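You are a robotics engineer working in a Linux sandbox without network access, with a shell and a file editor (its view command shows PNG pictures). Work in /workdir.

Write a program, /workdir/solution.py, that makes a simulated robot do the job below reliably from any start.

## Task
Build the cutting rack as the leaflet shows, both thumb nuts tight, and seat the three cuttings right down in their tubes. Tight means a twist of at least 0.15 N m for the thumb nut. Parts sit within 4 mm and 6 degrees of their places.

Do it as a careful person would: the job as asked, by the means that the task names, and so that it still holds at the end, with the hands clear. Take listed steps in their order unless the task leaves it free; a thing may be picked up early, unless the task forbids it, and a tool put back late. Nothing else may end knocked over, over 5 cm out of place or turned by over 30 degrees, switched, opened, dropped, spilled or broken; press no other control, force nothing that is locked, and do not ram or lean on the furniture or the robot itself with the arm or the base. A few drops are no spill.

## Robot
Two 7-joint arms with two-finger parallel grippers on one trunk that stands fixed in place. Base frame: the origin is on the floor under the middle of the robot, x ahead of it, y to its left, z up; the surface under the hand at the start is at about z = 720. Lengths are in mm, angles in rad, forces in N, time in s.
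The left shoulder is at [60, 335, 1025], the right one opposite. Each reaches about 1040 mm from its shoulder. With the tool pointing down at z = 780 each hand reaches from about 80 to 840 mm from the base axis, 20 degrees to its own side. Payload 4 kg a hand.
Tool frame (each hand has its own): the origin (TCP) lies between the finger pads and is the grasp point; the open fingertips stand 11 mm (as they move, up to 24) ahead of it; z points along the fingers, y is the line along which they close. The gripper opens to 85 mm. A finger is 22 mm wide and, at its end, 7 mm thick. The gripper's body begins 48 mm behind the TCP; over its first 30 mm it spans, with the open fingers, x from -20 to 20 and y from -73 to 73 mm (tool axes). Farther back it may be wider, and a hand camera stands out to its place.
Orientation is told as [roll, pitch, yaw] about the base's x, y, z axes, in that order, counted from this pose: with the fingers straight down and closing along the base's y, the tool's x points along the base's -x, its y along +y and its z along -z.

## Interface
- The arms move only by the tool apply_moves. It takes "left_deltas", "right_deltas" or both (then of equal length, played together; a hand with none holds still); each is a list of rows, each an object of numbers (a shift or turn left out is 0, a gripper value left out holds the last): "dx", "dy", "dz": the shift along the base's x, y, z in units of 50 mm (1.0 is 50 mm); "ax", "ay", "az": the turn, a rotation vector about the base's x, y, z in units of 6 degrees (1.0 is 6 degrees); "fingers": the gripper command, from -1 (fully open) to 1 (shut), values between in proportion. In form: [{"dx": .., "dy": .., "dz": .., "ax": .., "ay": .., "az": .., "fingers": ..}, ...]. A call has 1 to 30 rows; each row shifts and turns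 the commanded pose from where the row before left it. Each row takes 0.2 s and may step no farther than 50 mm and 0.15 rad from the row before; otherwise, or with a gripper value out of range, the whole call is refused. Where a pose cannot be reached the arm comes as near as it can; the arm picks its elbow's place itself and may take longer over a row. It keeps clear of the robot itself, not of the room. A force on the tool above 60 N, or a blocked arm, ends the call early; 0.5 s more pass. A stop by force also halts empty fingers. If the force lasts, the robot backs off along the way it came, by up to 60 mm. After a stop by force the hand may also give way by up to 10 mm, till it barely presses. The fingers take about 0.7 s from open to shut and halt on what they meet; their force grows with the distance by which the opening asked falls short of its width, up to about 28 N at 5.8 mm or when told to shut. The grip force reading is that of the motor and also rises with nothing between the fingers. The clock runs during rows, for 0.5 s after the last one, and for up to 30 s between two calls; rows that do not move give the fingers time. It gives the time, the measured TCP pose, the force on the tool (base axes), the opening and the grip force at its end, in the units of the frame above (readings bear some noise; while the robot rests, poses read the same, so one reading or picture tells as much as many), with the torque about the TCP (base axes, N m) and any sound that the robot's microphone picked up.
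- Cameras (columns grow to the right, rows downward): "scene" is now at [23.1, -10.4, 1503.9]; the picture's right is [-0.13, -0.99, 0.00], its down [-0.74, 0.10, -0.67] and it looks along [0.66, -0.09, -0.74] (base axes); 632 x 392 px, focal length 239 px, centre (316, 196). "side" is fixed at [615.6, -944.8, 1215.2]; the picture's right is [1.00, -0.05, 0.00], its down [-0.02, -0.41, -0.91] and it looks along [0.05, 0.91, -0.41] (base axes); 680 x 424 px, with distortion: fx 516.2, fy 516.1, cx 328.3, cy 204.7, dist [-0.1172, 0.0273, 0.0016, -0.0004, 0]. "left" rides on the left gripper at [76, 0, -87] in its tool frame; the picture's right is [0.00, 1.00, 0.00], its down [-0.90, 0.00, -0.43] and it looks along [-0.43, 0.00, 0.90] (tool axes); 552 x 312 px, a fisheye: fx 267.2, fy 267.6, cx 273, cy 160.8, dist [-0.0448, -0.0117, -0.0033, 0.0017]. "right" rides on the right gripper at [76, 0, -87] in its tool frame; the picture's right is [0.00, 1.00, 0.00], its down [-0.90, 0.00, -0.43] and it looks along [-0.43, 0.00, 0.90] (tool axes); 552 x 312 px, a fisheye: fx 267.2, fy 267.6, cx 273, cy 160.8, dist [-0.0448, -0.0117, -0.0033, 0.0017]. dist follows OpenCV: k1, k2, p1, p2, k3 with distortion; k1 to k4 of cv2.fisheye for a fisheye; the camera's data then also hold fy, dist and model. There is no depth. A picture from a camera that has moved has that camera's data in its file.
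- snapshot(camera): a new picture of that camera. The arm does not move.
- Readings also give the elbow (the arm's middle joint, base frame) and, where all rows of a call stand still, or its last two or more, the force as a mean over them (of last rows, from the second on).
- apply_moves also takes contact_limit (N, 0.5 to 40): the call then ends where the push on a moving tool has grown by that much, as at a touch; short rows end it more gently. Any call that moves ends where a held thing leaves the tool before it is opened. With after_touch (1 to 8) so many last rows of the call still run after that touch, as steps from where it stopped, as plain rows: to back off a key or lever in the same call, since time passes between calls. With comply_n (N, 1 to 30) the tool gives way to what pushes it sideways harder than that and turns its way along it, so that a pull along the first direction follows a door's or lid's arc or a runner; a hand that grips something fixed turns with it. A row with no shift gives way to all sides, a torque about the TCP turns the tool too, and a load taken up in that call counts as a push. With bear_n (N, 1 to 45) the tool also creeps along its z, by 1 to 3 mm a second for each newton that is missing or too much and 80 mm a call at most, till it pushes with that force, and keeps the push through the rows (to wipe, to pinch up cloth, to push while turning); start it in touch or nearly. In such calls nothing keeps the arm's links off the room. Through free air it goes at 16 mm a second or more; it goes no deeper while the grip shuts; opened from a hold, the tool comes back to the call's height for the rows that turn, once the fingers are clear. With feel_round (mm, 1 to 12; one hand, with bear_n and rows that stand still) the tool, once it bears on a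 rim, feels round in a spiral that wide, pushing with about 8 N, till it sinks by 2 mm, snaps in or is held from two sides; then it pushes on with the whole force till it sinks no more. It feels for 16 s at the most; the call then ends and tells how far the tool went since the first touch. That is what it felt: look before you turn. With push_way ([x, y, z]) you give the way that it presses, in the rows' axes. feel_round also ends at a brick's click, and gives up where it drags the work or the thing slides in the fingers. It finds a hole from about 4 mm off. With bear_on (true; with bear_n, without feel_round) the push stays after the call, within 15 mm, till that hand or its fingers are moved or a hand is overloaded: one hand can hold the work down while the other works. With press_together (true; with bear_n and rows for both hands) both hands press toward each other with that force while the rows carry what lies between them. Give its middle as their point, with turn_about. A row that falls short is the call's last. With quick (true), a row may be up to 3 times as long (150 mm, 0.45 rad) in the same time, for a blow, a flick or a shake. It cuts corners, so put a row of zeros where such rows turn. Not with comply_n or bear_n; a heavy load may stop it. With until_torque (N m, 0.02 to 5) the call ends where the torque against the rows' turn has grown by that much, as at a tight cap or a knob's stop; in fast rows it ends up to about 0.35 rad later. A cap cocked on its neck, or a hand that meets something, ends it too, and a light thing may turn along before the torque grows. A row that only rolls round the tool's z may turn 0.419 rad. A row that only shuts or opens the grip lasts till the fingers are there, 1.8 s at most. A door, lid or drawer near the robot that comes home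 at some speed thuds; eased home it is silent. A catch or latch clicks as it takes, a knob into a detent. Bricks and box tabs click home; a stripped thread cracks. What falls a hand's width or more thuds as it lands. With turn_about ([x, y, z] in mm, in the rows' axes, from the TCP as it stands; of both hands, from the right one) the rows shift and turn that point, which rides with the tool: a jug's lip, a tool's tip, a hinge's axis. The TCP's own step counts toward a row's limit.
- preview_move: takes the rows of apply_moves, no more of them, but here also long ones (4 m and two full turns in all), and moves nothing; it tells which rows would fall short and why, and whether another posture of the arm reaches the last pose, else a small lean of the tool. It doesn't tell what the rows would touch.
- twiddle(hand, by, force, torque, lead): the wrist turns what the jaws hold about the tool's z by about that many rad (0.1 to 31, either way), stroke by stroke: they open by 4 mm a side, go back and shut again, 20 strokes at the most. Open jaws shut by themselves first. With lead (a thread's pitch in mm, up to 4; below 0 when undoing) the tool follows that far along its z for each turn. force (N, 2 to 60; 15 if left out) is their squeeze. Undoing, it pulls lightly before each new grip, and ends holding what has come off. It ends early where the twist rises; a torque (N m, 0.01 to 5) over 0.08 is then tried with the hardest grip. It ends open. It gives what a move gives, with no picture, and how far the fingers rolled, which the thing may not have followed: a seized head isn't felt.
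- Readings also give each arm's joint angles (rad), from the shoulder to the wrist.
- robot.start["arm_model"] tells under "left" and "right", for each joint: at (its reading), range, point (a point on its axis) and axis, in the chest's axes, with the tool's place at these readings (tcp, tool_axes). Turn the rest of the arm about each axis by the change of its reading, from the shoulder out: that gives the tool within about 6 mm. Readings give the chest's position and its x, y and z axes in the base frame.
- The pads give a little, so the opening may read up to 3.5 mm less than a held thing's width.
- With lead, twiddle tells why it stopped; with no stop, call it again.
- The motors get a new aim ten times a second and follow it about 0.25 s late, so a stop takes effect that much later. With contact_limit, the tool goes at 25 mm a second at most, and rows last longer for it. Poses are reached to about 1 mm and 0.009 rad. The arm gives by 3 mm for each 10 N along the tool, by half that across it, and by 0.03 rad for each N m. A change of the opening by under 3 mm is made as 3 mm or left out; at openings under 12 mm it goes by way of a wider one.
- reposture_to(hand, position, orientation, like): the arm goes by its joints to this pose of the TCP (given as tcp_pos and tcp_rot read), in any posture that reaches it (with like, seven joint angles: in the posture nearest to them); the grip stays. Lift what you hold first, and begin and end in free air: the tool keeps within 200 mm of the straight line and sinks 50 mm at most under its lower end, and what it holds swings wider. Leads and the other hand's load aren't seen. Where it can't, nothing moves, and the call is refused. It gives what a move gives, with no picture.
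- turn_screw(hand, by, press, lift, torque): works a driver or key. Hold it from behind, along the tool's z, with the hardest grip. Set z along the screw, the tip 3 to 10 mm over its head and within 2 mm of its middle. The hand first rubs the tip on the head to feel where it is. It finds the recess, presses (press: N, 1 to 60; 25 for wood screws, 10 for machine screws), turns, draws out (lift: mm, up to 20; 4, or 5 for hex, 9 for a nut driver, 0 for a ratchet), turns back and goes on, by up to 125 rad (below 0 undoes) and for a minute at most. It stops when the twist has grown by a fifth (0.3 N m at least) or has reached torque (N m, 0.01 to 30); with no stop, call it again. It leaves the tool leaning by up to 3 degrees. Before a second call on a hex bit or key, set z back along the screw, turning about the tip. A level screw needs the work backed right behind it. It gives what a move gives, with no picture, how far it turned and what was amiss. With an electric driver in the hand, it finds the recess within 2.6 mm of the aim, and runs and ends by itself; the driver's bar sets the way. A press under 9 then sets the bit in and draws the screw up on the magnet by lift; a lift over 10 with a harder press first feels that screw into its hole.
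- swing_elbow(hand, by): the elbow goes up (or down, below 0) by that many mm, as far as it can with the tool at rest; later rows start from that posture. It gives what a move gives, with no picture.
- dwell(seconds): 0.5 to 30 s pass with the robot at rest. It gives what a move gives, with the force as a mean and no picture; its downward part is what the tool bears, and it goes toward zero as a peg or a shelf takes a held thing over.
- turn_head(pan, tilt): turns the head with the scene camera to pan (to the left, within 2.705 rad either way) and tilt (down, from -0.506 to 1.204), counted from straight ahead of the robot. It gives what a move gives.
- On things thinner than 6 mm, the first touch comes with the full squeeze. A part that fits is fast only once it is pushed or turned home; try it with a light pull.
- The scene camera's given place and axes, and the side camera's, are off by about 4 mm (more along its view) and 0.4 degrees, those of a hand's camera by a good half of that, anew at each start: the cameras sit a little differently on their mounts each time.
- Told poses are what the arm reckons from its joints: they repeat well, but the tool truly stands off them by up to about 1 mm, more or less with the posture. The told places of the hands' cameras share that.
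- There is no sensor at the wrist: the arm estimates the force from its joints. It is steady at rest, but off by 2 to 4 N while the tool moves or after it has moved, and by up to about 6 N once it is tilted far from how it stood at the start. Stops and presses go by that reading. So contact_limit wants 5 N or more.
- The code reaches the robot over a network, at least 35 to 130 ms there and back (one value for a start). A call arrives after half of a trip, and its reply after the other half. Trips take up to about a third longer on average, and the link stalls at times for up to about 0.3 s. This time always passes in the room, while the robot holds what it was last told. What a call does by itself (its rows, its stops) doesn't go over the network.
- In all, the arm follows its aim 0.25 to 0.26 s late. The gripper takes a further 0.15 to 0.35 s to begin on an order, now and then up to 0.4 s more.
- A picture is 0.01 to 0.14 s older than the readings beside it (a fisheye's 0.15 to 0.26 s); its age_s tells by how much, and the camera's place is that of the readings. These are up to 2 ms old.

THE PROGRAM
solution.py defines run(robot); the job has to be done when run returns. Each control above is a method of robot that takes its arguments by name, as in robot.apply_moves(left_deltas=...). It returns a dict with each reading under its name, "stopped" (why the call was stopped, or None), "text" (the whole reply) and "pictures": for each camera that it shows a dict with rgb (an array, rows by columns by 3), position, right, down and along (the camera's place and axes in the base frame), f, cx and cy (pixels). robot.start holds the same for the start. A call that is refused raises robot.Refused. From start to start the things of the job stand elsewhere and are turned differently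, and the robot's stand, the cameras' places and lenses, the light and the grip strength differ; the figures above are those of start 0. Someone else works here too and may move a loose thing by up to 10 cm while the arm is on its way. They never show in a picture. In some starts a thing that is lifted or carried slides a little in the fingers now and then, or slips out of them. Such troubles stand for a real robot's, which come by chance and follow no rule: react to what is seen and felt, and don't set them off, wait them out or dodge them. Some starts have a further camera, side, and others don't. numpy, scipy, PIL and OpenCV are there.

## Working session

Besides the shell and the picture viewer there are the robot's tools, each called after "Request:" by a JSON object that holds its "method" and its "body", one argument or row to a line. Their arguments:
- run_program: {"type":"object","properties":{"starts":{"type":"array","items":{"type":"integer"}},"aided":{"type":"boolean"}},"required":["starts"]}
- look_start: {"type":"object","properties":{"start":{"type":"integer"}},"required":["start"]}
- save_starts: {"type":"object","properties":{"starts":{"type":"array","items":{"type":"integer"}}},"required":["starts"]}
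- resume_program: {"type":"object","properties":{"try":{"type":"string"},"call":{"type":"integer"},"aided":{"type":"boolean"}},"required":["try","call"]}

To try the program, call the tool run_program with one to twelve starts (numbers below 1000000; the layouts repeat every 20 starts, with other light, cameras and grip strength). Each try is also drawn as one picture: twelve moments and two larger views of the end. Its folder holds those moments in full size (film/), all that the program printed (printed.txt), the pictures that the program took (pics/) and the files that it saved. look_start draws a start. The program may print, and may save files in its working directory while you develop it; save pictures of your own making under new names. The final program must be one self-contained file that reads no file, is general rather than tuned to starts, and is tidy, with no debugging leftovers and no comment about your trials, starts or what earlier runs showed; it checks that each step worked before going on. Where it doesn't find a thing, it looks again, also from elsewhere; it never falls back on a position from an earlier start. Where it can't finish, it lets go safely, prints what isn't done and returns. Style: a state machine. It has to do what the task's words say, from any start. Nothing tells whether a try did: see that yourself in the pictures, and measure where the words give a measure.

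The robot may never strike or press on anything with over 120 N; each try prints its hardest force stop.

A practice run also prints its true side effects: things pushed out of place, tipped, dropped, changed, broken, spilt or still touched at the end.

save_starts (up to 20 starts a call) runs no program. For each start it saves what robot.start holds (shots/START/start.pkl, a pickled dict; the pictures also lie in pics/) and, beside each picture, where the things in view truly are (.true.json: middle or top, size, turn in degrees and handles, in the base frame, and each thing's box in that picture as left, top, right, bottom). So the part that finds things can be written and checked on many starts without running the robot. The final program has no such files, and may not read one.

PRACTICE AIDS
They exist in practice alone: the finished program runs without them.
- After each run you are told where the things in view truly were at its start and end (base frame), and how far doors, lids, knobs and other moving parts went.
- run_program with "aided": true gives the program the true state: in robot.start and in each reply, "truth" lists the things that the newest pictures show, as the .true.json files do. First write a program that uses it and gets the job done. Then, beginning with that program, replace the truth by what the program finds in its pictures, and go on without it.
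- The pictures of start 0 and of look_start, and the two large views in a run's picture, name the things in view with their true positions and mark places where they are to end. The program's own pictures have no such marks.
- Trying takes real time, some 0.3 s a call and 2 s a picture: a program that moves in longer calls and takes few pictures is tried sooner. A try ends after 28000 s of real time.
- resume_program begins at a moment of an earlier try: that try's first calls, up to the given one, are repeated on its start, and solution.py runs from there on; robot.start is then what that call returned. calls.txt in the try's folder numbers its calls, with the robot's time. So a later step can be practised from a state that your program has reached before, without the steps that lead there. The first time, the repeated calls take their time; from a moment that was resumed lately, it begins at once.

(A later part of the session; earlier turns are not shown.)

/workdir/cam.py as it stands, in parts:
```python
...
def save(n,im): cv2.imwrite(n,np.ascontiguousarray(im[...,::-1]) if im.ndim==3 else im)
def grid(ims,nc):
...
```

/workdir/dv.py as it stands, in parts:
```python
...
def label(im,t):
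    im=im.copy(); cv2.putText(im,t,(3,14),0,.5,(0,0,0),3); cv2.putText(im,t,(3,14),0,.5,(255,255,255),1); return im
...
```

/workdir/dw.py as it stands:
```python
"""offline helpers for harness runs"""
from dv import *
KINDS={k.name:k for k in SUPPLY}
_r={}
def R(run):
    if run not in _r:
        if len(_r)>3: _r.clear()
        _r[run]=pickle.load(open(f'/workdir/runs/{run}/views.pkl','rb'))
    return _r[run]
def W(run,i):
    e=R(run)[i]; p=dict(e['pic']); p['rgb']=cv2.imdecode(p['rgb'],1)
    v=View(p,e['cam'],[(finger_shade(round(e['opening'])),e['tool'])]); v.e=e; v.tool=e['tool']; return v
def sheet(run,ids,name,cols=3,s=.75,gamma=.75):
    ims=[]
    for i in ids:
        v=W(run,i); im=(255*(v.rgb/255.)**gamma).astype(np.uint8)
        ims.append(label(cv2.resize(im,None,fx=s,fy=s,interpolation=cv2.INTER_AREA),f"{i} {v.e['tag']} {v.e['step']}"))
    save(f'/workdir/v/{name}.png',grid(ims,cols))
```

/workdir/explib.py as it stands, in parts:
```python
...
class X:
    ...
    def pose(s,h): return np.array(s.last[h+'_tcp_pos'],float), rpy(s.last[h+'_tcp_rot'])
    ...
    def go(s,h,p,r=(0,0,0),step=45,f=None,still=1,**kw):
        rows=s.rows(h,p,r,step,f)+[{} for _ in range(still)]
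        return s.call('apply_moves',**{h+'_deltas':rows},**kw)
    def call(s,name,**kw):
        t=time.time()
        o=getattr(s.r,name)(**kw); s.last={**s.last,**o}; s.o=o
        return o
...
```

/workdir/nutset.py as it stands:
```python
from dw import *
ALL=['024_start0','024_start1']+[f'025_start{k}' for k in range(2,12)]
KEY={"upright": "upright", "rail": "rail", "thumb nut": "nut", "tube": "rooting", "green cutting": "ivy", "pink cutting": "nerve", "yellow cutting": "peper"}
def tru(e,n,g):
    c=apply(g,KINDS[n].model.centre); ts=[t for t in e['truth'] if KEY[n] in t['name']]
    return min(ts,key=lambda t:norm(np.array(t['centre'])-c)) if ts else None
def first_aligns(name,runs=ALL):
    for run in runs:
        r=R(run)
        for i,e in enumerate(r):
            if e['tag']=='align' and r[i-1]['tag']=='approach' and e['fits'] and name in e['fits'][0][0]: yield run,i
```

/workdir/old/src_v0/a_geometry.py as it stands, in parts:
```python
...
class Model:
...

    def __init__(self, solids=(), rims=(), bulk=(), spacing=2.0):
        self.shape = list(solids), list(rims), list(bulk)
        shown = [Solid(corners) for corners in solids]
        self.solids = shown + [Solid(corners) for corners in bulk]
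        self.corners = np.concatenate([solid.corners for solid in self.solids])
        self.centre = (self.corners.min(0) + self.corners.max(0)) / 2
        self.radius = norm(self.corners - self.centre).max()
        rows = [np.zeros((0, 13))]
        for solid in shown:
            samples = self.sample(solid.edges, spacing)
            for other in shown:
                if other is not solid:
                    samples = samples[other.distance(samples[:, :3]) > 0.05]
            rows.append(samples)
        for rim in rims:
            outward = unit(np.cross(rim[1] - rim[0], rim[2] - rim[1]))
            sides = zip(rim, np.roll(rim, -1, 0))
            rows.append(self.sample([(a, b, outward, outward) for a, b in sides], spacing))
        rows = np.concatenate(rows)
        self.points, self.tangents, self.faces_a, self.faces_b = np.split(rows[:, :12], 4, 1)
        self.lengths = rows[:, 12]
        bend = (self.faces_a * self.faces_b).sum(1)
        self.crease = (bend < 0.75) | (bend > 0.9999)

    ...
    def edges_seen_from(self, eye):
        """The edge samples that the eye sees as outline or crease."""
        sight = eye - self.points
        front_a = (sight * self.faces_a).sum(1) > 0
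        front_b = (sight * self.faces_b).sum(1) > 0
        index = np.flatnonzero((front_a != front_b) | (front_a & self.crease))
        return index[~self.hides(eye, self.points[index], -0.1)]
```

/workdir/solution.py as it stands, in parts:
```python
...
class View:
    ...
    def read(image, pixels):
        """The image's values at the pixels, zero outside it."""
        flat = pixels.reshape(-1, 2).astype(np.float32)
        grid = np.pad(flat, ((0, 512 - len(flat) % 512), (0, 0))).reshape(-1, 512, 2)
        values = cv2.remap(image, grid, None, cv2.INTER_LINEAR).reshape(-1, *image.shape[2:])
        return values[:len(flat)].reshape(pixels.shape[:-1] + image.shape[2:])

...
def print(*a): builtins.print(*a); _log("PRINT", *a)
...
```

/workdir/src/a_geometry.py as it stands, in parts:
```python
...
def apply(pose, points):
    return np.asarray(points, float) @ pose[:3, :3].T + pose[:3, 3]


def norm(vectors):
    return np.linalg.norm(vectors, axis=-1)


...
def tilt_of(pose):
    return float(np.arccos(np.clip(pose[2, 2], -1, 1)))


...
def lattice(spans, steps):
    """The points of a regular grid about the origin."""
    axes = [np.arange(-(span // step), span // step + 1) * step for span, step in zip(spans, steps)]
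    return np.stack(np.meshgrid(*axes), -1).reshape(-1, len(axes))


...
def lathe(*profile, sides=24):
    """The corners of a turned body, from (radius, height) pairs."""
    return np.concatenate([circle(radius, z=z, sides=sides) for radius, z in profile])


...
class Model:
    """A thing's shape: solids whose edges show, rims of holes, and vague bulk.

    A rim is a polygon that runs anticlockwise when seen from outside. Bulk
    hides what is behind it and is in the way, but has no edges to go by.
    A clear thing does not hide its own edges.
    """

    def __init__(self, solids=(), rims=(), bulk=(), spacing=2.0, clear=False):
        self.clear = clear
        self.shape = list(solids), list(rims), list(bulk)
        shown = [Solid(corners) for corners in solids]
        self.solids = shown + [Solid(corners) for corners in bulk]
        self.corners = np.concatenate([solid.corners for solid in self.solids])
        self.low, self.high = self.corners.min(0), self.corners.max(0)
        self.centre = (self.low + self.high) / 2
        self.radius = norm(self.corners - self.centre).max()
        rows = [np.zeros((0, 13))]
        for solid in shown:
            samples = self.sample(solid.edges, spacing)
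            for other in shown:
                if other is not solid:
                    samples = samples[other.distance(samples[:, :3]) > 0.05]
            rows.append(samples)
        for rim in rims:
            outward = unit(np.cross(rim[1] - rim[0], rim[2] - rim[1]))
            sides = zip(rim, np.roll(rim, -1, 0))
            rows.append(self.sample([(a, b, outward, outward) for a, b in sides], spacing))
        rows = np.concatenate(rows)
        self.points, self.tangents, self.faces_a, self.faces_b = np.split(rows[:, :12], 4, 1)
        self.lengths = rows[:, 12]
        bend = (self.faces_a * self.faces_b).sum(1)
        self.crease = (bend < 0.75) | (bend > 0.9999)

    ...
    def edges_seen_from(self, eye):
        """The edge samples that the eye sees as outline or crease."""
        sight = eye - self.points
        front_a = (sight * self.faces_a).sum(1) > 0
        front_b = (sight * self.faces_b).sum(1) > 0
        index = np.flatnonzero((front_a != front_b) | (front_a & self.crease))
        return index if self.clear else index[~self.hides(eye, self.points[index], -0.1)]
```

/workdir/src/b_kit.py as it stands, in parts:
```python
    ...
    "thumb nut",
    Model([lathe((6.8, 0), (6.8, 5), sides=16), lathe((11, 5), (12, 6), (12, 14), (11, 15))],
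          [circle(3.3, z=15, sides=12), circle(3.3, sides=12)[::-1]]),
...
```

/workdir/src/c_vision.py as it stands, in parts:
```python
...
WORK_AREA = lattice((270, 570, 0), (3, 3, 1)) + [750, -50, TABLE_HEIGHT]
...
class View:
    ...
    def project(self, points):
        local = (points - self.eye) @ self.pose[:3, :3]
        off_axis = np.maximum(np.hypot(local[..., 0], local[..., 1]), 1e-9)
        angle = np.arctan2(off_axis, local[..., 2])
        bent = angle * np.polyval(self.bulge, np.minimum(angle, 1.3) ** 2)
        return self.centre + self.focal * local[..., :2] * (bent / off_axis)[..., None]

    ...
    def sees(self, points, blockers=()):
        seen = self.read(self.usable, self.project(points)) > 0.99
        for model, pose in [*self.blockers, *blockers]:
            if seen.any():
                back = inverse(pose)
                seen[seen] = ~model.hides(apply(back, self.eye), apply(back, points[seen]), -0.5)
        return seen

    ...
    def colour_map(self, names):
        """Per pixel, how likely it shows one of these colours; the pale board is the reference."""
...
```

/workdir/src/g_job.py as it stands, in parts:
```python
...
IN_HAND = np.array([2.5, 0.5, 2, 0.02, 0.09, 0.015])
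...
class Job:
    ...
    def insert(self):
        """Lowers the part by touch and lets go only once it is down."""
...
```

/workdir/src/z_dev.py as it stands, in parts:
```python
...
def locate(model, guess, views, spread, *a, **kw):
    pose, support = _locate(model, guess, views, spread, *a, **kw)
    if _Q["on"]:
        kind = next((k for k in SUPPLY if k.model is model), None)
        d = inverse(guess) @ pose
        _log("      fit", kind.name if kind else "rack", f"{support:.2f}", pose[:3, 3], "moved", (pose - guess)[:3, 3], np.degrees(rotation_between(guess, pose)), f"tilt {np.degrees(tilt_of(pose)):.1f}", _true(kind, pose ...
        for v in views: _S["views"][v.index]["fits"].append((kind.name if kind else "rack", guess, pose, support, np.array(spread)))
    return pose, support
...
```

```bash
cd /workdir && cat explib.py > solution.py && cat >> solution.py <<'E'

def run(robot):
    x=X(robot); h='right'
    p0,r0=x.pose(h); r0=np.array(x.last[h+'_tcp_rot'])
    def tr():
        o=x.call('snapshot',camera=h)
        return [(t['name'][:7],t['centre'],t['tilt']) for t in o['truth'] if ('rooting' in t['name'] and t['centre'][1]>-200) or 'rail' in t['name']]
    print(p0,r0,tr())
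    # make the tube truly upright again (lean it was picked with)
    for off in [(0,0),(1.5,0),(3,0),(-1.5,0),(1.5,2),(1.5,-2),(4.5,0)]:
        p=p0+[off[0],off[1],0]
        x.go(h,p,r0); x.go(h,[p[0],p[1],922],r0,step=5)
        out=[]
        for z in (920,918,916,914,912,910,908,905,900):
            x.go(h,[p[0],p[1],z],r0,step=2,still=3)
            q=np.array(x.last[h+'_tcp_pos']); F=np.array(x.last[h+'_contact_force'])
            out.append(f"{z}:{np.round(q-[p[0],p[1],0],1).tolist()} F{F.tolist()}")
            if F[2]>14: break
        print(off); print('  '+'\n  '.join(out)); print('  ',tr())
        x.go(h,[p[0],p[1],934],r0,step=3)
    print(tr())
E
python3 -c "import ast;ast.parse(open('/workdir/solution.py').read())"
```

```text
(no output)
```

Request:
{"method": "resume_program", "body": {
  "try": "025_start8",
  "call": 149,
  "aided": true
}}

```text
start 8: the program ran to its end; ended at 830 s after 93 calls; force stops 0; side effects: cuttings tube0 is still touched; picture: runs/026_start8/film.png
truly, at the start (base frame, mm): rack upright middle [703.0, 235.0, 777.0], turned -90.0 degrees; rack upright middle [703.0, 160.0, 777.0], turned -90.0 degrees; tube rail middle [848.0, -75.0, 749.0], turned -90.0 degrees; rooting tube middle [698.0, -290.0, 778.0], turned -90.0 degrees; rooting tube middle [698.0, -359.0, 778.0], turned -90.0 degrees; rooting tube middle [698.0, -428.0, 778.0], turned -90.0 degrees; ivy cutting middle [612.0, -362.0, 779.0], turned -90.0 degrees; nerve plant cutting middle [613.0, -432.0, 775.0], turned -90.0 degrees; peperomia cutting middle [615.0, -295.0, 780.0], turned -90.0 degrees; thumb nut middle [608.0, 235.0, 739.0], turned -90.0 degrees; thumb nut middle [608.0, 160.0, 739.0], turned -90.0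 degrees; plant guide card middle [525.0, -881.0, 829.0], turned -158.0 degrees; plastic beaker middle [379.0, -944.0, 801.0], turned -180.0 degrees; clip jar lid middle [475.0, -965.0, 879.0], turned to 220.0 degrees (shut 0.0, open 220.0); marble pebble middle [320.0, -953.0, 768.0], turned 7.0 degrees; plant guide card middle [107.0, -883.0, 829.0], turned -174.0 degrees
truly, at the end (base frame, mm): rack upright middle [719.0, 15.0, 783.0], turned -92.0 degrees; rack upright middle [718.0, -165.0, 783.0], turned -91.0 degrees; tube rail middle [718.0, -75.0, 815.0], turned -90.0 degrees; rooting tube middle [720.0, -28.0, 879.0], turned -76.0 degrees; rooting tube middle [698.0, -359.0, 778.0], turned -90.0 degrees; rooting tube middle [698.0, -428.0, 778.0], turned -90.0 degrees; ivy cutting middle [612.0, -362.0, 779.0], turned -90.0 degrees; nerve plant cutting middle [613.0, -432.0, 775.0], turned -90.0 degrees; peperomia cutting middle [615.0, -295.0, 780.0], turned -90.0 degrees; thumb nut middle [719.0, 15.0, 827.0], turned -111.0 degrees; thumb nut middle [718.0, -165.0, 827.0], turned -124.0 degrees; cutting rack base middle [718.0, -75.0, 742.0], turned -90.0 degrees; cutting rack board middle [728.0, -75.0, 749.0], turned -90.0 degrees
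truly, parts that move: clip jar lid turns from 0 (shut) to 220 (open) degrees: 220 at the start, 220 to 220 on the way, 220 at the end

(3, 0)
  920:[0.3, -0.1, 920.0] F[-1.2, 0.2, -1.7]
  918:[-0.7, -0.3, 918.1] F[-0.3, 0.7, -1.5]
  916:[-0.2, -0.4, 915.8] F[-1.8, 0.9, -0.5]
  914:[0.1, 0.8, 913.9] F[-1.3, 0.5, -0.7]
  912:[-0.2, -0.3, 912.2] F[-1.7, 2.0, 0.5]
  910:[-0.1, -0.3, 909.9] F[-1.9, -0.2, -0.3]
  908:[0.3, 0.4, 908.0] F[-1.4, -0.7, -1.3]
  905:[-0.1, 0.3, 904.6] F[-0.5, -0.7, -0.9]
  900:[-0.1, 0.0, 900.2] F[0.1, 1.5, -2.5]
   [('tube ra', [718.0, -75.0, 815.0], 0), ('rooting', [719.0, -29.0, 845.0], 2)]
(-1.5, 0)
  920:[-0.4, -0.1, 920.6] F[-1.0, -0.9, 1.0]
  918:[0.1, -0.3, 918.4] F[1.5, 1.0, 0.5]
  916:[-0.1, 0.1, 915.5] F[0.2, 1.1, 1.1]
  914:[0.5, 0.6, 915.4] F[0.6, -0.2, 2.6]
  912:[-0.6, 0.0, 909.6] F[-2.3, 1.0, -1.4]
  910:[-0.3, -0.1, 911.2] F[-1.2, -0.1, -0.2]
  908:[0.8, -0.2, 907.7] F[-2.6, -0.5, 0.8]
  905:[0.0, 0.1, 905.6] F[0.7, -0.4, 0.6]
  900:[-0.3, 0.0, 898.6] F[-1.6, 3.3, -1.3]
   [('tube ra', [715.0, -75.0, 816.0], 2), ('rooting', [714.0, -29.0, 844.0], 2)]
(1.5, 2)
  920:[0.8, 0.0, 920.7] F[-2.2, 0.2, -0.9]
  918:[0.0, 0.1, 917.9] F[0.8, 0.7, 0.3]
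  916:[0.1, -0.7, 915.7] F[-0.4, -0.5, -0.9]
  914:[-0.3, -0.2, 914.8] F[-0.5, -0.6, 0.0]
  912:[0.1, -0.5, 914.8] F[-1.3, -1.5, 2.6]
  910:[0.4, 0.0, 914.8] F[-1.1, -3.3, 8.2]
  908:[-0.7, 0.0, 899.0] F[1.2, -2.7, -0.2]
  905:[0.4, 0.6, 904.9] F[-1.2, -1.4, -1.6]
  900:[0.1, 0.1, 901.3] F[-0.4, -2.0, 2.1]
   [('tube ra', [717.0, -74.0, 815.0], 0), ('rooting', [718.0, -27.0, 846.0], 2)]
(1.5, -2)
  920:[0.4, 0.1, 919.7] F[-2.7, 0.2, -0.8]
  918:[-0.3, 0.7, 918.0] F[0.7, -0.2, -0.5]
  916:[-0.6, 0.6, 917.5] F[-0.7, 1.0, 3.3]
  914:[0.6, 0.3, 914.5] F[-1.8, 2.5, 4.0]
  912:[0.6, 0.1, 914.5] F[-1.9, 2.2, 5.5]
  910:[0.1, 0.8, 914.4] F[-2.7, 1.2, 10.2]
  908:[-0.4, -0.4, 898.5] F[1.4, 2.3, -0.5]
  905:[-0.6, -0.2, 903.1] F[-0.7, 4.2, -1.7]
  900:[0.0, -0.6, 902.2] F[-1.7, 2.7, 1.4]
   [('tube ra', [717.0, -76.0, 815.0], 0), ('rooting', [718.0, -31.0, 847.0], 2)]
(4.5, 0)
  920:[0.0, 0.1, 920.2] F[-1.0, 0.1, 1.2]
  918:[-0.7, 0.3, 918.3] F[-2.5, 0.9, 2.2]
  916:[-0.3, 0.6, 917.9] F[-4.2, 1.3, 3.8]
  914:[0.5, -0.4, 911.2] F[-1.6, 1.5, -1.9]
  912:[0.4, -0.5, 912.6] F[-1.7, 0.4, 0.6]
  910:[-0.5, -0.2, 909.9] F[-0.8, 1.8, 0.7]
  908:[0.0, -0.1, 908.4] F[-2.5, -0.2, -0.3]
  905:[-0.1, -0.3, 904.8] F[-1.1, -0.8, -0.4]
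  900:[-0.4, 0.0, 899.9] F[-2.9, 0.2, -1.3]
   [('tube ra', [719.0, -75.0, 815.0], 0), ('rooting', [720.0, -29.0, 845.0], 1)]
[('tube ra', [718.0, -75.0, 815.0], 0), ('rooting', [720.0, -28.0, 879.0], 2)]
```

```bash
cd /workdir && python3 - <<'E'
import re
p='src/a_geometry.py'; s=open(p).read()
s=s.replace("    A clear thing does not hide its own edges.\n","").replace(", spacing=2.0, clear=False):\n        self.clear = clear\n",", spacing=2.0):\n").replace("return index if self.clear else index[","return index[")
open(p,'w').write(s)
p='src/b_kit.py'; s=open(p).read()
s=s.replace("lathe((11, 5), (12, 6), (12, 14), (11, 15))","lathe((11, 5), (12.2, 5.25), (12.2, 13.5), (11.3, 15))")
open(p,'w').write(s)
E
cat > /tmp/inhand.py <<'E'
import sys; sys.path.insert(0,'/workdir')
from nutset import *
name=sys.argv[1]
SLID=np.array([4.5,0.7,4.5,0.02,0.35,0.02])
for run,i in first_aligns(name):
    v=W(run,i); e=v.e; n,guess=e['fits'][0][:2]; kind=KINDS[n]
    bl=[(KINDS[k].model,T) for k,T in e['parts'] if T is not None and norm(T[:3,3]-guess[:3,3])>1 and not(k==n and T[2,3]<760 and abs(T[1,3]+75)>150)]
    t=tru(e,n,guess); out=f"{run[2:]:9}{i:3} true tilt {t['tilt']:2} "
    lee=(9,9,0.8,0.015,0.015,0.015) if name=='nut' else (9,9,9,0.012,0.012,0.012) if name=='tube' else np.inf
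    for sp in (np.minimum(IN_HAND,lee),SLID):
        pose,s=locate(kind.model,guess,[v],sp,[],kind.gains,axes=v.tool,pivot=apply(v.tool,15*Z))
        out+=f"| {s:.2f} t{np.degrees(tilt_of(pose)):4.1f} e{np.round(apply(pose,kind.model.centre)-t['centre'],1)} "
    print(out)
E
python3 /tmp/inhand.py nut; python3 /tmp/inhand.py tube
```

```text
4_start0  19 true tilt  0 | 0.84 t 0.5 e[0.3 0.5 0.9] | 0.84 t 1.6 e[0.6 0.6 1.3] 
4_start0  24 true tilt  1 | 0.86 t 0.7 e[0.4 1.4 1.5] | 0.86 t 1.7 e[0.6 1.2 2. ] 
4_start1  23 true tilt  1 | 0.81 t 0.8 e[0.6 0.2 1. ] | 0.82 t 1.8 e[0.8 0.3 1.3] 
4_start1  28 true tilt  0 | 0.80 t 0.5 e[ 0.7 -0.1  1.4] | 0.81 t 1.6 e[ 0.6 -0.1  1.1] 
5_start2  24 true tilt  0 | 0.83 t 0.7 e[0.5 0.7 0.9] | 0.83 t 1.6 e[0.6 0.8 0.8] 
5_start2  29 true tilt  0 | 0.73 t 0.6 e[0.1 0.2 0.3] | 0.76 t25.9 e[-3.5 -1.8 -4.7] 
5_start4  19 true tilt  0 | 0.84 t 0.2 e[0.  0.1 0.1] | 0.84 t 1.0 e[0.4 0.3 0.8] 
5_start4  24 true tilt  1 | 0.77 t 0.0 e[-0.9  0.6 -1.3] | 0.77 t 0.1 e[-0.9  0.6 -1.3] 
5_start5  24 true tilt  0 | 0.83 t 0.3 e[-0.  -0.2 -0.1] | 0.84 t 1.0 e[ 0.2 -0.1  0.3] 
5_start7  41 true tilt  1 | 0.79 t 0.4 e[0.3 0.9 1. ] | 0.79 t 1.1 e[0.4 0.9 1.2] 
5_start7  51 true tilt 43 | 0.60 t 0.6 e[ 6.  -4.   6.1] | 0.78 t37.1 e[ 1.5 -1.3  4.1] 
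5_start7  55 true tilt 13 | 0.65 t 1.0 e[ 0.6 -1.1  5. ] | 0.80 t 9.7 e[ 0.5 -1.   2.7] 
5_start8  19 true tilt  1 | 0.84 t 0.5 e[0.1 0.4 1.4] | 0.84 t 1.1 e[0.2 0.5 1.5] 
5_start8  24 true tilt  1 | 0.85 t 0.4 e[0.4 0.1 0.8] | 0.85 t 1.4 e[ 0.5 -0.   1. ] 
5_start9  19 true tilt  0 | 0.86 t 0.5 e[ 0.  -0.3  0. ] | 0.86 t 1.3 e[ 0.2 -0.2  0.3] 
5_start9  30 true tilt 10 | 0.72 t 0.9 e[ 0.6 -0.3 -0. ] | 0.76 t 3.7 e[-0.4 -0.4 -2.3] 
5_start10 19 true tilt  0 | 0.85 t 0.3 e[0.  0.6 0.7] | 0.85 t 1.4 e[0.4 0.8 1.2] 
5_start10 24 true tilt  1 | 0.81 t 0.3 e[-0.5  0.2 -0.6] | 0.83 t 1.8 e[-0.8  0.  -4.6] 
4_start0  29 true tilt  1 | 0.80 t 0.6 e[-0.7  0.6 -1.1] | 0.80 t 2.5 e[ 1.6  1.4 -0.7] 
4_start0  34 true tilt  1 | 0.81 t 0.2 e[-0.3 -1.  -0.8] | 0.81 t 3.5 e[ 2.2  0.4 -0.3] 
4_start0  38 true tilt  1 | 0.81 t 0.3 e[ 0.4 -0.4 -0.8] | 0.80 t 2.1 e[ 2.   0.7 -0.5] 
4_start1  33 true tilt  2 | 0.79 t 0.1 e[ 0.  -1.2 -1.2] | 0.73 t 7.3 e[5.  1.6 0.3] 
4_start1  37 true tilt  1 | 0.79 t 0.4 e[-0.4 -0.6 -1.5] | 0.75 t 4.7 e[ 2.5  1.  -0.9] 
4_start1  42 true tilt  1 | 0.81 t 0.2 e[ 0.7  0.  -0.6] | 0.81 t 2.8 e[ 2.4  1.4 -0.2] 
5_start2  34 true tilt  1 | 0.85 t 1.2 e[-2.7 -0.8 -1.2] | 0.82 t 3.8 e[ 0.8  1.  -0.3] 
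5_start2  38 true tilt  2 | 0.84 t 0.3 e[-0.7 -1.2 -1.3] | 0.83 t 3.9 e[ 1.5  1.2 -0.6] 
5_start2  42 true tilt  1 | 0.86 t 0.6 e[-0.6  0.3 -1.1] | 0.84 t 2.9 e[ 1.7  1.6 -0.7] 
5_start4  29 true tilt  0 | 0.82 t 0.2 e[ 0.   0.1 -0.4] | 0.82 t 2.5 e[ 2.1  0.5 -0.1] 
5_start4  33 true tilt  1 | 0.82 t 0.3 e[ 0.5 -0.8 -0.2] | 0.83 t 0.6 e[ 0.7 -0.6 -0.4] 
5_start4  37 true tilt  2 | 0.82 t 0.3 e[ 1.  -1.  -0.7] | 0.74 t 5.7 e[4.5 1.3 0.2] 
5_start7  60 true tilt  3 | 0.81 t 0.5 e[-0.  -2.3 -1. ] | 0.74 t 6.1 e[ 4.1 -0.  -0. ] 
5_start7  64 true tilt  0 | 0.84 t 0.3 e[ 0.3 -0.1 -1.1] | 0.82 t 2.6 e[ 1.7  1.1 -0.9] 
5_start7  70 true tilt  1 | 0.84 t 0.2 e[ 0.3  0.3 -0.1] | 0.84 t 0.4 e[ 0.4  0.4 -0.2] 
5_start8  29 true tilt  0 | 0.81 t 0.8 e[-0.6 -0.6 -1.4] | 0.81 t 2.1 e[ 1.2  0.6 -1.1] 
5_start8  37 true tilt  1 | 0.79 t 0.1 e[-0.2 -0.2 -0.7] | 0.80 t 2.3 e[ 1.4  0.8 -0.6] 
5_start10 29 true tilt  1 | 0.77 t 0.4 e[-1.5 -0.8 -1.3] | 0.80 t 2.6 e[ 0.2  0.4 -1.1] 
5_start10 34 true tilt  1 | 0.81 t 0.9 e[-0.8 -0.7 -1. ] | 0.80 t 1.3 e[-1.  -0.8 -1.1] 
5_start10 40 true tilt  1 | 0.79 t 1.3 e[-0.6 -1.3 -1.5] | 0.79 t 2.1 e[ 1.8 -0.1 -0.9] 
```

```bash
cd /workdir && python3 /tmp/inhand.py upright; python3 /tmp/inhand.py cutting; python3 /tmp/inhand.py rail
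```

```text
4_start0   7 true tilt  1 | 0.74 t 0.1 e[-0.1 -0.3 -0. ] | 0.75 t 0.1 e[-0.1 -0.3 -0.1] 
4_start0  11 true tilt  0 | 0.76 t 0.3 e[0.6 1.2 0.8] | 0.78 t 0.2 e[0.6 1.2 0.8] 
4_start1  11 true tilt  1 | 0.75 t 0.7 e[ 0.  -0.1 -1.2] | 0.75 t 0.7 e[ 0.  -0.1 -1.3] 
4_start1  15 true tilt  0 | 0.67 t 0.2 e[ 0.9  0.1 -0.5] | 0.67 t 0.2 e[ 0.9  0.1 -0.5] 
5_start2  11 true tilt  2 | 0.65 t 2.8 e[ 0.3  0.1 -0.5] | 0.69 t 2.9 e[ 0.4  0.2 -1. ] 
5_start2  16 true tilt  2 | 0.62 t 2.0 e[2.6 0.8 6.8] | 0.75 t 1.2 e[0.5 0.1 1.5] 
5_start3  11 true tilt 10 | 0.53 t 5.4 e[ 0.7 -0.7  6.4] | 0.76 t10.4 e[ 0.1 -0.4 -0.8] 
5_start3  16 true tilt  7 | 0.58 t 2.9 e[2.2 1.5 8.6] | 0.72 t 8.2 e[0.7 0.8 0.7] 
5_start4   7 true tilt  1 | 0.77 t 0.3 e[ 0.4 -0.2  0. ] | 0.77 t 0.3 e[ 0.4 -0.3  0. ] 
5_start4  11 true tilt  1 | 0.73 t 0.6 e[-0.1  1.  -2.1] | 0.74 t 0.7 e[-0.1  1.  -2. ] 
5_start5   7 true tilt  0 | 0.69 t 1.1 e[ 1.2 -0.9 -2.2] | 0.68 t 1.1 e[ 1.2 -1.  -2.3] 
5_start5  15 true tilt  1 | 0.78 t 2.5 e[ 0.7 -0.3  0.1] | 0.86 t 2.4 e[ 0.7 -0.3  0.1] 
5_start6   7 true tilt  0 | 0.75 t 0.6 e[-0.1 -0.6 -1. ] | 0.74 t 0.7 e[-0.1 -0.6 -1.1] 
5_start7  11 true tilt  5 | 0.53 t 0.7 e[-3.  -0.6  6.8] | 0.69 t 5.0 e[ 0.4 -0.3 -0.9] 
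5_start7  16 true tilt  1 | 0.78 t 1.0 e[-0.4 -0.5  0.6] | 0.77 t 0.7 e[-0.4 -0.5  0.7] 
5_start8   7 true tilt  0 | 0.77 t 0.6 e[0.  0.3 0.1] | 0.77 t 0.6 e[ 0.1  0.3 -0.1] 
5_start8  11 true tilt  0 | 0.77 t 0.4 e[-0.2  0.5 -1.9] | 0.77 t 0.4 e[-0.3  0.5 -2. ] 
5_start9   7 true tilt  0 | 0.75 t 0.2 e[-0.8 -0.1 -0.7] | 0.76 t 0.3 e[-0.8 -0.1 -0.5] 
5_start9  11 true tilt  0 | 0.76 t 0.4 e[-0.3 -0.4 -0.1] | 0.77 t 0.4 e[-0.3 -0.4 -0.2] 
5_start10  7 true tilt  0 | 0.76 t 0.1 e[-0.6 -0.3 -1.1] | 0.75 t 0.1 e[-0.6 -0.3 -1. ] 
5_start10 11 true tilt  1 | 0.82 t 1.0 e[ 0.4  0.4 -0.3] | 0.82 t 1.0 e[ 0.4  0.4 -0.3] 
5_start11  7 true tilt  0 | 0.74 t 0.7 e[-0.6 -0.4 -0.8] | 0.72 t 0.7 e[-0.6 -0.4 -0.8] 
4_start0  42 true tilt  2 | 0.63 t 1.9 e[ 1.1 -2.   2.2] | 0.61 t 2.5 e[ 0.5 -2.2  3.1] 
4_start0  46 true tilt  3 | 0.63 t 2.9 e[ 1.7 -0.6  4.4] | 0.61 t 1.9 e[ 1.5 -0.6  5.1] 
4_start0  51 true tilt  6 | 0.46 t 0.8 e[-0.1  1.2 -0.6] | 0.56 t 6.8 e[1.  0.4 1. ] 
4_start1  46 true tilt  3 | 0.63 t 2.4 e[ 2.2 -1.   2. ] | 0.64 t 2.9 e[ 1.6 -1.5  3.1] 
4_start1  51 true tilt  3 | 0.63 t 2.0 e[ 0.4 -0.3  5.3] | 0.62 t 1.8 e[ 0.2 -0.3  5.9] 
4_start1  55 true tilt  6 | 0.69 t 5.2 e[-0.7  0.   0.1] | 0.70 t 5.5 e[-1.1 -0.1  0.4] 
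5_start2  46 true tilt  1 | 0.61 t 1.1 e[ 1.3 -1.8  1.5] | 0.58 t 0.7 e[ 1.1 -1.8  1.8] 
5_start2  50 true tilt  2 | 0.52 t 1.0 e[ 1.  -0.9  4.4] | 0.52 t 5.0 e[-1.2 -1.5  8.9] 
5_start2  54 true tilt  4 | 0.51 t 1.8 e[-1.  -0.5  1.7] | 0.56 t 2.3 e[-3.6 -1.2  4.5] 
5_start4  41 true tilt  2 | 0.63 t 1.6 e[ 0.7 -1.4  1.7] | 0.64 t 1.8 e[ 0.8 -1.4  1.8] 
5_start4  45 true tilt  2 | 0.63 t 1.4 e[ 1.  -0.4  3.9] | 0.59 t 1.7 e[ 0.8 -0.4  4.6] 
5_start4  49 true tilt  3 | 0.70 t 2.7 e[-1.3 -0.3 -0.4] | 0.67 t 2.8 e[-1.4 -0.3 -0.4] 
5_start10 44 true tilt  1 | 0.67 t 0.7 e[ 1.  -1.6  1.8] | 0.67 t 0.6 e[ 1.4 -1.4  1.3] 
5_start10 48 true tilt  2 | 0.52 t 3.7 e[ 1.9 -0.3  5.6] | 0.54 t 4.3 e[ 0.2 -0.8  8.2] 
5_start10 53 true tilt  4 | 0.68 t 3.0 e[-3.1 -1.   1.4] | 0.61 t 2.6 e[-2.7 -0.8  3.1] 
4_start0  15 true tilt  0 | 0.77 t 0.6 e[0.2 0.1 0.7] | 0.77 t 0.7 e[0.2 0.1 0.7] 
4_start1  19 true tilt  1 | 0.78 t 1.6 e[ 0.  -0.4  0.1] | 0.77 t 1.6 e[ 0.  -0.4  0.1] 
5_start2  20 true tilt  0 | 0.73 t 0.9 e[-0.7  0.5  0.3] | 0.73 t 0.9 e[-0.7  0.5  0.3] 
5_start4  15 true tilt  0 | 0.77 t 0.6 e[-0.3 -0.4  0.3] | 0.77 t 0.6 e[-0.3 -0.4  0.3] 
5_start5  20 true tilt  1 | 0.73 t 1.1 e[ 0.3 -0.8 -0.4] | 0.73 t 1.2 e[ 0.3 -0.8 -0.3] 
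5_start7  20 true tilt  0 | 0.74 t 1.0 e[-0.7  0.   0.4] | 0.74 t 1.1 e[-0.7  0.   0.4] 
5_start8  15 true tilt  0 | 0.77 t 0.3 e[-0.3 -0.2 -0. ] | 0.77 t 0.3 e[-0.3 -0.2 -0. ] 
5_start9  15 true tilt  1 | 0.78 t 0.5 e[-0.  -0.2 -0.7] | 0.78 t 0.6 e[-0.  -0.2 -0.7] 
5_start10 15 true tilt  0 | 0.80 t 0.1 e[-0.3  0.2 -0.5] | 0.80 t 0.2 e[-0.3  0.2 -0.5] 
```

```bash
cd /workdir && cat > /tmp/ls.py <<'E'
import sys; sys.path.insert(0,'/workdir')
from nutset import *
for run in sys.argv[1:]:
    r=R(run); print(run,' '.join(f"{i}{e['tag'][:2]}" for i,e in enumerate(r)))
E
python3 /tmp/ls.py 025_start3 025_start5 025_start6 025_start7 025_start11; python3 - <<'E'
import sys; sys.path.insert(0,'/workdir')
from nutset import *
e=R('025_start11')[-1]
for t in e['truth']: print({k:v for k,v in t.items()})
E
```

```text
025_start3 0ge 1ge 2su 3su 4su 5su 6su 7su 8su 9re 10ap 11al 12al 13in 14ve 15ap 16al 17al 18in 19ve 20ap 21su 22su 23su 24su 25su 26su 27su 28su 29su 30su 31su 32su 33su 34su 35su 36su 37su 38su 39su 40su 41su 42su 43su 44su 45su 46su 47su 48su
025_start5 0ge 1ge 2su 3su 4su 5re 6ap 7al 8in 9ve 10ap 11su 12su 13su 14ap 15al 16al 17in 18ve 19ap 20al 21in 22ve 23ap 24al 25in 26ve 27fa 28fa 29fa 30fa 31fa 32fa 33fa 34fa
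025_start6 0ge 1ge 2su 3su 4su 5re 6ap 7al 8in 9ve 10ap 11su 12su 13su 14su 15su 16su 17su 18su 19su 20su 21su 22su 23su 24su 25su 26su 27su 28su 29su 30su 31su 32su 33su 34su 35su 36su 37su 38su 39su 40su 41su 42su 43su 44su
025_start7 0ge 1ge 2su 3su 4su 5su 6su 7su 8su 9re 10ap 11al 12al 13in 14ve 15ap 16al 17in 18ve 19ap 20al 21in 22al 23in 24ve 25ap 26su 27su 28su 29su 30ap 31su 32su 33su 34su 35ap 36su 37su 38su 39su 40ap 41al 42in 43ve 44fa 45ap 46su 47su 48su 49su 50ap 51al 52in 53ve 54ap 55al 56in 57ve 58fa 59ap 60al 61in 62ve 63ap 64al 65in 66al 67al 68al 69ap 70al 71al 72al
025_start11 0ge 1ge 2su 3su 4su 5re 6ap 7al 8in 9ve 10ap 11su 12su 13su 14ap 15su 16su 17su 18su 19su 20su 21su 22su 23su 24su 25su 26su 27su 28su 29su 30su 31su 32su 33su 34su 35su 36su 37su 38su 39su 40su 41su 42su 43su
{'name': 'rack upright', 'centre': [705.0, 168.0, 753.0], 'size': [14.0, 64.0, 91.0], 'yaw': -90.0, 'tilt': 70, 'foot_top_z': [731.0, 776.0]}
{'name': 'rack upright', 'centre': [719.0, -164.0, 783.0], 'size': [14.0, 64.0, 91.0], 'yaw': -89.0, 'tilt': 0, 'foot_top_z': [738.0, 829.0]}
{'name': 'tube rail', 'centre': [848.0, -75.0, 749.0], 'size': [212.0, 42.0, 10.0], 'yaw': -90.0, 'tilt': 0, 'foot_top_z': [744.0, 754.0]}
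{'name': 'rooting tube', 'centre': [698.0, -290.0, 778.0], 'size': [24.0, 24.0, 92.0], 'yaw': -90.0, 'tilt': 0, 'foot_top_z': [732.0, 824.0]}
{'name': 'rooting tube', 'centre': [698.0, -359.0, 778.0], 'size': [24.0, 24.0, 92.0], 'yaw': -90.0, 'tilt': 0, 'foot_top_z': [732.0, 824.0]}
{'name': 'rooting tube', 'centre': [698.0, -428.0, 778.0], 'size': [24.0, 24.0, 92.0], 'yaw': -90.0, 'tilt': 0, 'foot_top_z': [732.0, 824.0]}
{'name': 'ivy cutting', 'centre': [612.0, -362.0, 779.0], 'size': [38.0, 34.0, 91.0], 'yaw': -90.0, 'tilt': 0, 'foot_top_z': [733.0, 824.0]}
{'name': 'nerve plant cutting', 'centre': [613.0, -432.0, 775.0], 'size': [37.0, 31.0, 85.0], 'yaw': -90.0, 'tilt': 0, 'foot_top_z': [733.0, 818.0]}
{'name': 'peperomia cutting', 'centre': [615.0, -295.0, 780.0], 'size': [40.0, 30.0, 94.0], 'yaw': -90.0, 'tilt': 0, 'foot_top_z': [733.0, 827.0]}
{'name': 'thumb nut', 'centre': [608.0, 235.0, 739.0], 'size': [24.0, 24.0, 15.0], 'yaw': -90.0, 'tilt': 0, 'foot_top_z': [732.0, 747.0]}
{'name': 'thumb nut', 'centre': [608.0, 160.0, 739.0], 'size': [24.0, 24.0, 15.0], 'yaw': -90.0, 'tilt': 0, 'foot_top_z': [732.0, 747.0]}
{'name': 'cutting rack base', 'centre': [718.0, -74.0, 742.0], 'size': [224.0, 80.0, 20.0], 'yaw': -90.0, 'tilt': 0, 'foot_top_z': [732.0, 752.0]}
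{'name': 'cutting rack board', 'centre': [728.0, -75.0, 749.0], 'size': [780.0, 320.0, 59.0], 'yaw': -90.0, 'tilt': 0, 'foot_top_z': [720.0, 779.0]}
```

```bash
cd /workdir && cat > /tmp/cm.py <<'E'
import sys; sys.path.insert(0,'/workdir')
from nutset import *
ims=[]
for run,ids,k,c in (('025_start11',(11,12,14),'upright',(705,168,753)),('025_start6',(11,12,15),'upright',(743,77,744)),('025_start3',(21,22,25),'rail',(811,-86,744))):
    for i in ids:
        v=W(run,i); u=v.project(np.array(c,float)); x0=int(np.clip(u[0]-90,0,552-180)); y0=int(np.clip(u[1]-55,0,312-110))
        m=v.colour_map(KINDS[k].colours)
        a=(255*(v.rgb/255.)**.75).astype(np.uint8)[y0:y0+110,x0:x0+180]; b=np.dstack([(m*255).astype(np.uint8)]*3)[y0:y0+110,x0:x0+180]
        ims.append(label(cv2.resize(np.hstack([a,b]),None,fx=1.3,fy=1.3),f'{run[4:]} {i}'))
save('v/cm.png',grid(ims,3))
E
python3 /tmp/cm.py
```

```text
(no output)
```

View /workdir/v/cm.png

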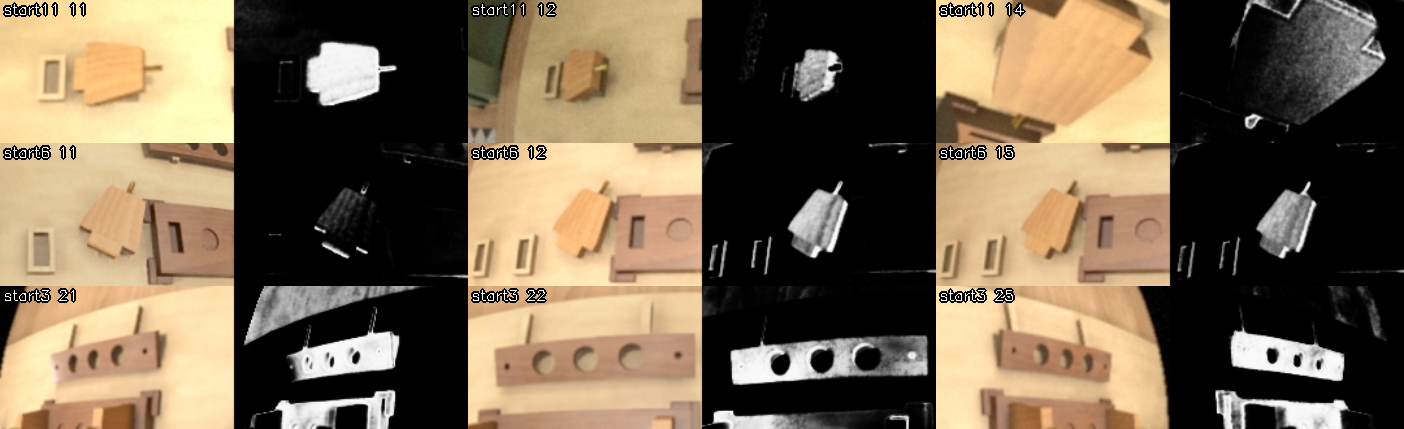

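```bash
cd /workdir && cat > /tmp/cf.py <<'E'
import sys; sys.path.insert(0,'/workdir')
from nutset import *
def feat(v):
    log=np.log(v.light); places=WORK_AREA[::17]; s=v.read(log,v.project(places[v.sees(places)]))
    log=log-np.median(s[s[:,1]>=np.percentile(s[:,1],70)],0)
    return np.dstack([log[...,0]-log[...,1],log[...,2]-log[...,1],log[...,1]])
def at(v,f,c,r=6):
    P=np.array(c,float)+lattice((r,r,0),(2,2,1)); P=P[v.sees(P)]
    return np.median(v.read(f,v.project(P)),0) if len(P)>10 else None
if __name__=='__main__':
  for run,ids,c in (('025_start11',range(11,26),(705,168,760)),('025_start6',range(11,23),(743,77,748)),('025_start5',range(11,15),None)):
    for i in ids:
        v=W(run,i); f=feat(v)
        if c is None: c=[t for t in v.e['truth'] if 'upright' in t['name'] and t['tilt']>20][0]['centre']; c=np.add(c,[0,0,7])
        a=at(v,f,c)
        if a is not None: print(run[4:],i,'oak',a,'table',at(v,f,(910,c[1],720)),'board',at(v,f,(800,200,732)),'base',at(v,f,(745,-30,752),4))
E
python3 /tmp/cf.py
```

```text
start11 11 oak [ 0.68 -0.4  -0.69] table [ 0.61 -0.1  -1.02] board [ 0.24 -0.06 -0.24] base [ 0.78  0.07 -1.27]
start11 12 oak [ 0.4  -0.39 -0.69] table [ 0.26 -0.1  -1.  ] board [ 0.01 -0.08 -0.24] base [ 0.34  0.17 -1.1 ]
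start11 13 oak [ 0.39 -0.3  -0.74] table [ 0.25 -0.11 -0.98] board [ 0.04 -0.09 -0.28] base [ 0.49 -0.02 -1.42]
start11 14 oak [ 0.4  -0.13 -0.6 ] table [ 0.15 -0.06 -0.2 ] board [ 0.12 -0.06 -0.16] base [ 0.4   0.18 -1.09]
start11 15 oak [ 0.6  -0.41 -0.7 ] table [ 0.46 -0.1  -1.03] board [ 0.23 -0.06 -0.24] base [ 0.64  0.07 -1.3 ]
start11 16 oak [ 0.41 -0.41 -0.71] table [ 0.28 -0.1  -1.03] board [ 0.03 -0.09 -0.26] base [ 0.33  0.15 -1.1 ]
start11 17 oak [ 0.36 -0.32 -0.75] table [ 0.25 -0.13 -0.99] board [ 0.03 -0.12 -0.24] base [ 0.52  0.02 -1.48]
start11 19 oak [ 0.36 -0.32 -0.64] table [ 0.28 -0.14 -1.02] board [ 0.03 -0.12 -0.23] base [ 0.35  0.1  -1.11]
start11 20 oak [ 0.35 -0.27 -0.57] table [ 0.26 -0.11 -0.95] board [ 0.03 -0.08 -0.17] base [ 0.19  0.24 -0.69]
start11 21 oak [ 0.61 -0.29 -0.63] table [ 0.5  -0.08 -0.98] board [ 0.22 -0.01 -0.22] base [ 0.62  0.16 -1.23]
start11 22 oak [ 0.58 -0.45 -0.67] table [ 0.39 -0.12 -0.87] board [ 0.19 -0.05 -0.19] base [ 0.7  -0.   -1.45]
start11 23 oak [ 0.42 -0.48 -0.69] table [ 0.24 -0.11 -0.92] board [ 0.01 -0.06 -0.18] base [ 0.5   0.06 -1.34]
start11 24 oak [ 0.4  -0.41 -0.71] table [ 0.23 -0.12 -0.92] board [ 0.03 -0.06 -0.23] base [ 0.53 -0.02 -1.47]
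start11 25 oak [ 0.33 -0.29 -0.99] table [ 0.23 -0.08 -0.95] board [ 0.04 -0.07 -0.23] base [ 0.5   0.06 -1.45]
start6 11 oak [ 0.32 -0.17 -0.35] table [ 0.26 -0.13 -0.56] board [ 0.04 -0.03 -0.12] base [ 0.49  0.06 -1.26]
start6 12 oak [ 0.47 -0.45 -0.5 ] table [ 0.31 -0.16 -0.66] board [ 0.1  -0.06 -0.18] base [ 0.41  0.14 -1.03]
start6 13 oak [ 0.45 -0.48 -0.57] table [ 0.27 -0.15 -0.66] board [ 0.08 -0.06 -0.23] base [ 0.56 -0.06 -1.42]
start6 14 oak [ 0.45 -0.49 -0.57] table [ 0.27 -0.15 -0.66] board [ 0.09 -0.06 -0.24] base [ 0.58 -0.06 -1.46]
start6 15 oak [ 0.42 -0.44 -0.5 ] table [ 0.26 -0.15 -0.65] board [ 0.05 -0.06 -0.19] base [ 0.37  0.15 -1.03]
start6 16 oak [ 0.31 -0.18 -0.33] table [ 0.25 -0.13 -0.6 ] board [ 0.04 -0.03 -0.13] base [ 0.48  0.04 -1.27]
start6 17 oak [ 0.29 -0.1  -0.32] table [ 0.25 -0.12 -0.57] board [ 0.03 -0.01 -0.12] base [ 0.43  0.07 -1.21]
start6 18 oak [ 0.33 -0.26 -0.31] table [ 0.23 -0.11 -0.53] board [ 0.03 -0.03 -0.11] base [ 0.18  0.3  -0.6 ]
start6 19 oak [ 0.4  -0.44 -0.47] table [ 0.25 -0.17 -0.64] board [ 0.05 -0.07 -0.18] base [ 0.39  0.09 -1.08]
start6 20 oak [ 0.43 -0.41 -0.55] table [ 0.29 -0.18 -0.75] board [ 0.1  -0.09 -0.28] base [ 0.53 -0.01 -1.4 ]
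start6 21 oak [ 0.42 -0.47 -0.51] table [ 0.46 -0.15 -1.27] board [ 0.05 -0.05 -0.17] base [ 0.57 -0.04 -1.44]
start6 22 oak [ 0.42 -0.5  -0.51] table [ 0.24 -0.13 -0.56] board [ 0.05 -0.05 -0.17] base [ 0.58 -0.05 -1.42]
start5 11 oak [ 0.4  -0.2  -0.46] table [ 0.41 -0.23 -0.71] board [ 0.11 -0.07 -0.15] base [ 0.59 -0.08 -1.17]
start5 12 oak [ 0.47 -0.48 -0.54] table [ 0.32 -0.2  -0.87] board [ 0.09 -0.08 -0.21] base [ 0.39  0.13 -1.02]
start5 13 oak [ 0.49 -0.5  -0.6 ] table [ 0.32 -0.18 -0.89] board [ 0.09 -0.1  -0.2 ] base [ 0.6  -0.08 -1.43]
start5 14 oak [ 0.37 -0.41 -0.32] table [ 0.23 -0.2  -0.71] board [ 0.02 -0.08 -0.12] base None
```

```bash
cd /workdir && cat > /tmp/cf2.py <<'E'
import sys; sys.path.insert(0,'/tmp')
from cf import *
for run in ALL:
    T=[];B=[];Rl=[]
    for i in (2,3,4):
        v=W(run,i); f=feat(v)
        for c in [(905,y,720) for y in range(-400,300,100)]+[(550,y,720) for y in range(-400,300,100)]+[(x,y,720) for x in(620,750,850) for y in(-495,345)]:
            a=at(v,f,c,4)
            if a is not None: T.append(a)
        for c in [(x,y,732) for x in (590,650,800,870) for y in(-220,80,300)]:
            a=at(v,f,c,4)
            if a is not None: B.append(a)
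        for c in [(848,y,754) for y in (-75-68,-75+68,-75-23,-75+23)]:
            a=at(v,f,c,4)
            if a is not None: Rl.append(a)
    print(run[4:],'table',np.median(T,0),np.percentile(T,85,0)-np.median(T,0),'board',np.median(B,0),np.std(B,0),'rail',np.median(Rl,0),np.std(Rl,0))
E
python3 /tmp/cf2.py
```

```text
start0 table [ 0.33 -0.18 -0.84] [0.05 0.13 0.22] board [-0.01 -0.02  0.01] [0.11 0.07 0.21] rail [ 0.64 -0.12 -1.43] [0.08 0.07 0.12]
start1 table [ 0.33 -0.16 -0.79] [0.14 0.06 0.19] board [-0.01  0.01  0.01] [0.12 0.08 0.21] rail [ 0.66 -0.11 -1.45] [0.1  0.05 0.13]
start2 table [ 0.42 -0.24 -0.82] [0.05 0.08 0.24] board [-0.   -0.    0.01] [0.12 0.11 0.19] rail [ 0.73 -0.23 -1.38] [0.06 0.07 0.13]
start3 table [ 0.29 -0.12 -0.9 ] [0.06 0.06 0.28] board [-0.01 -0.01  0.01] [0.09 0.05 0.19] rail [ 0.58 -0.05 -1.46] [0.07 0.06 0.12]
start4 table [ 0.25 -0.15 -0.89] [0.11 0.1  0.3 ] board [-0.01  0.    0.02] [0.07 0.07 0.2 ] rail [ 0.57 -0.09 -1.43] [0.09 0.07 0.12]
start5 table [ 0.36 -0.18 -0.76] [0.06 0.07 0.25] board [-0.01 -0.01 -0.  ] [0.13 0.08 0.24] rail [ 0.65 -0.13 -1.38] [0.09 0.08 0.12]
start6 table [ 0.25 -0.12 -0.78] [0.05 0.05 0.17] board [-0.01  0.    0.01] [0.08 0.06 0.23] rail [ 0.58 -0.07 -1.47] [0.06 0.06 0.11]
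start7 table [ 0.35 -0.18 -0.86] [0.22 0.15 0.25] board [-0.01  0.    0.01] [0.14 0.08 0.26] rail [ 0.67 -0.16 -1.47] [0.13 0.06 0.11]
start8 table [ 0.19 -0.09 -0.84] [0.06 0.05 0.27] board [ 0.   -0.02  0.01] [0.03 0.05 0.23] rail [ 0.51 -0.02 -1.43] [0.06 0.06 0.13]
start9 table [ 0.22 -0.1  -0.82] [0.06 0.04 0.22] board [ 0.   -0.01  0.  ] [0.06 0.05 0.24] rail [ 0.54 -0.03 -1.42] [0.06 0.06 0.13]
start10 table [ 0.34 -0.2  -0.83] [0.14 0.12 0.23] board [-0.01 -0.01  0.01] [0.11 0.09 0.21] rail [ 0.64 -0.15 -1.44] [0.11 0.09 0.1 ]
start11 table [ 0.22 -0.06 -0.81] [0.15 0.09 0.23] board [-0.01 -0.01  0.01] [0.08 0.07 0.26] rail [ 0.55 -0.03 -1.47] [0.1  0.06 0.12]
```

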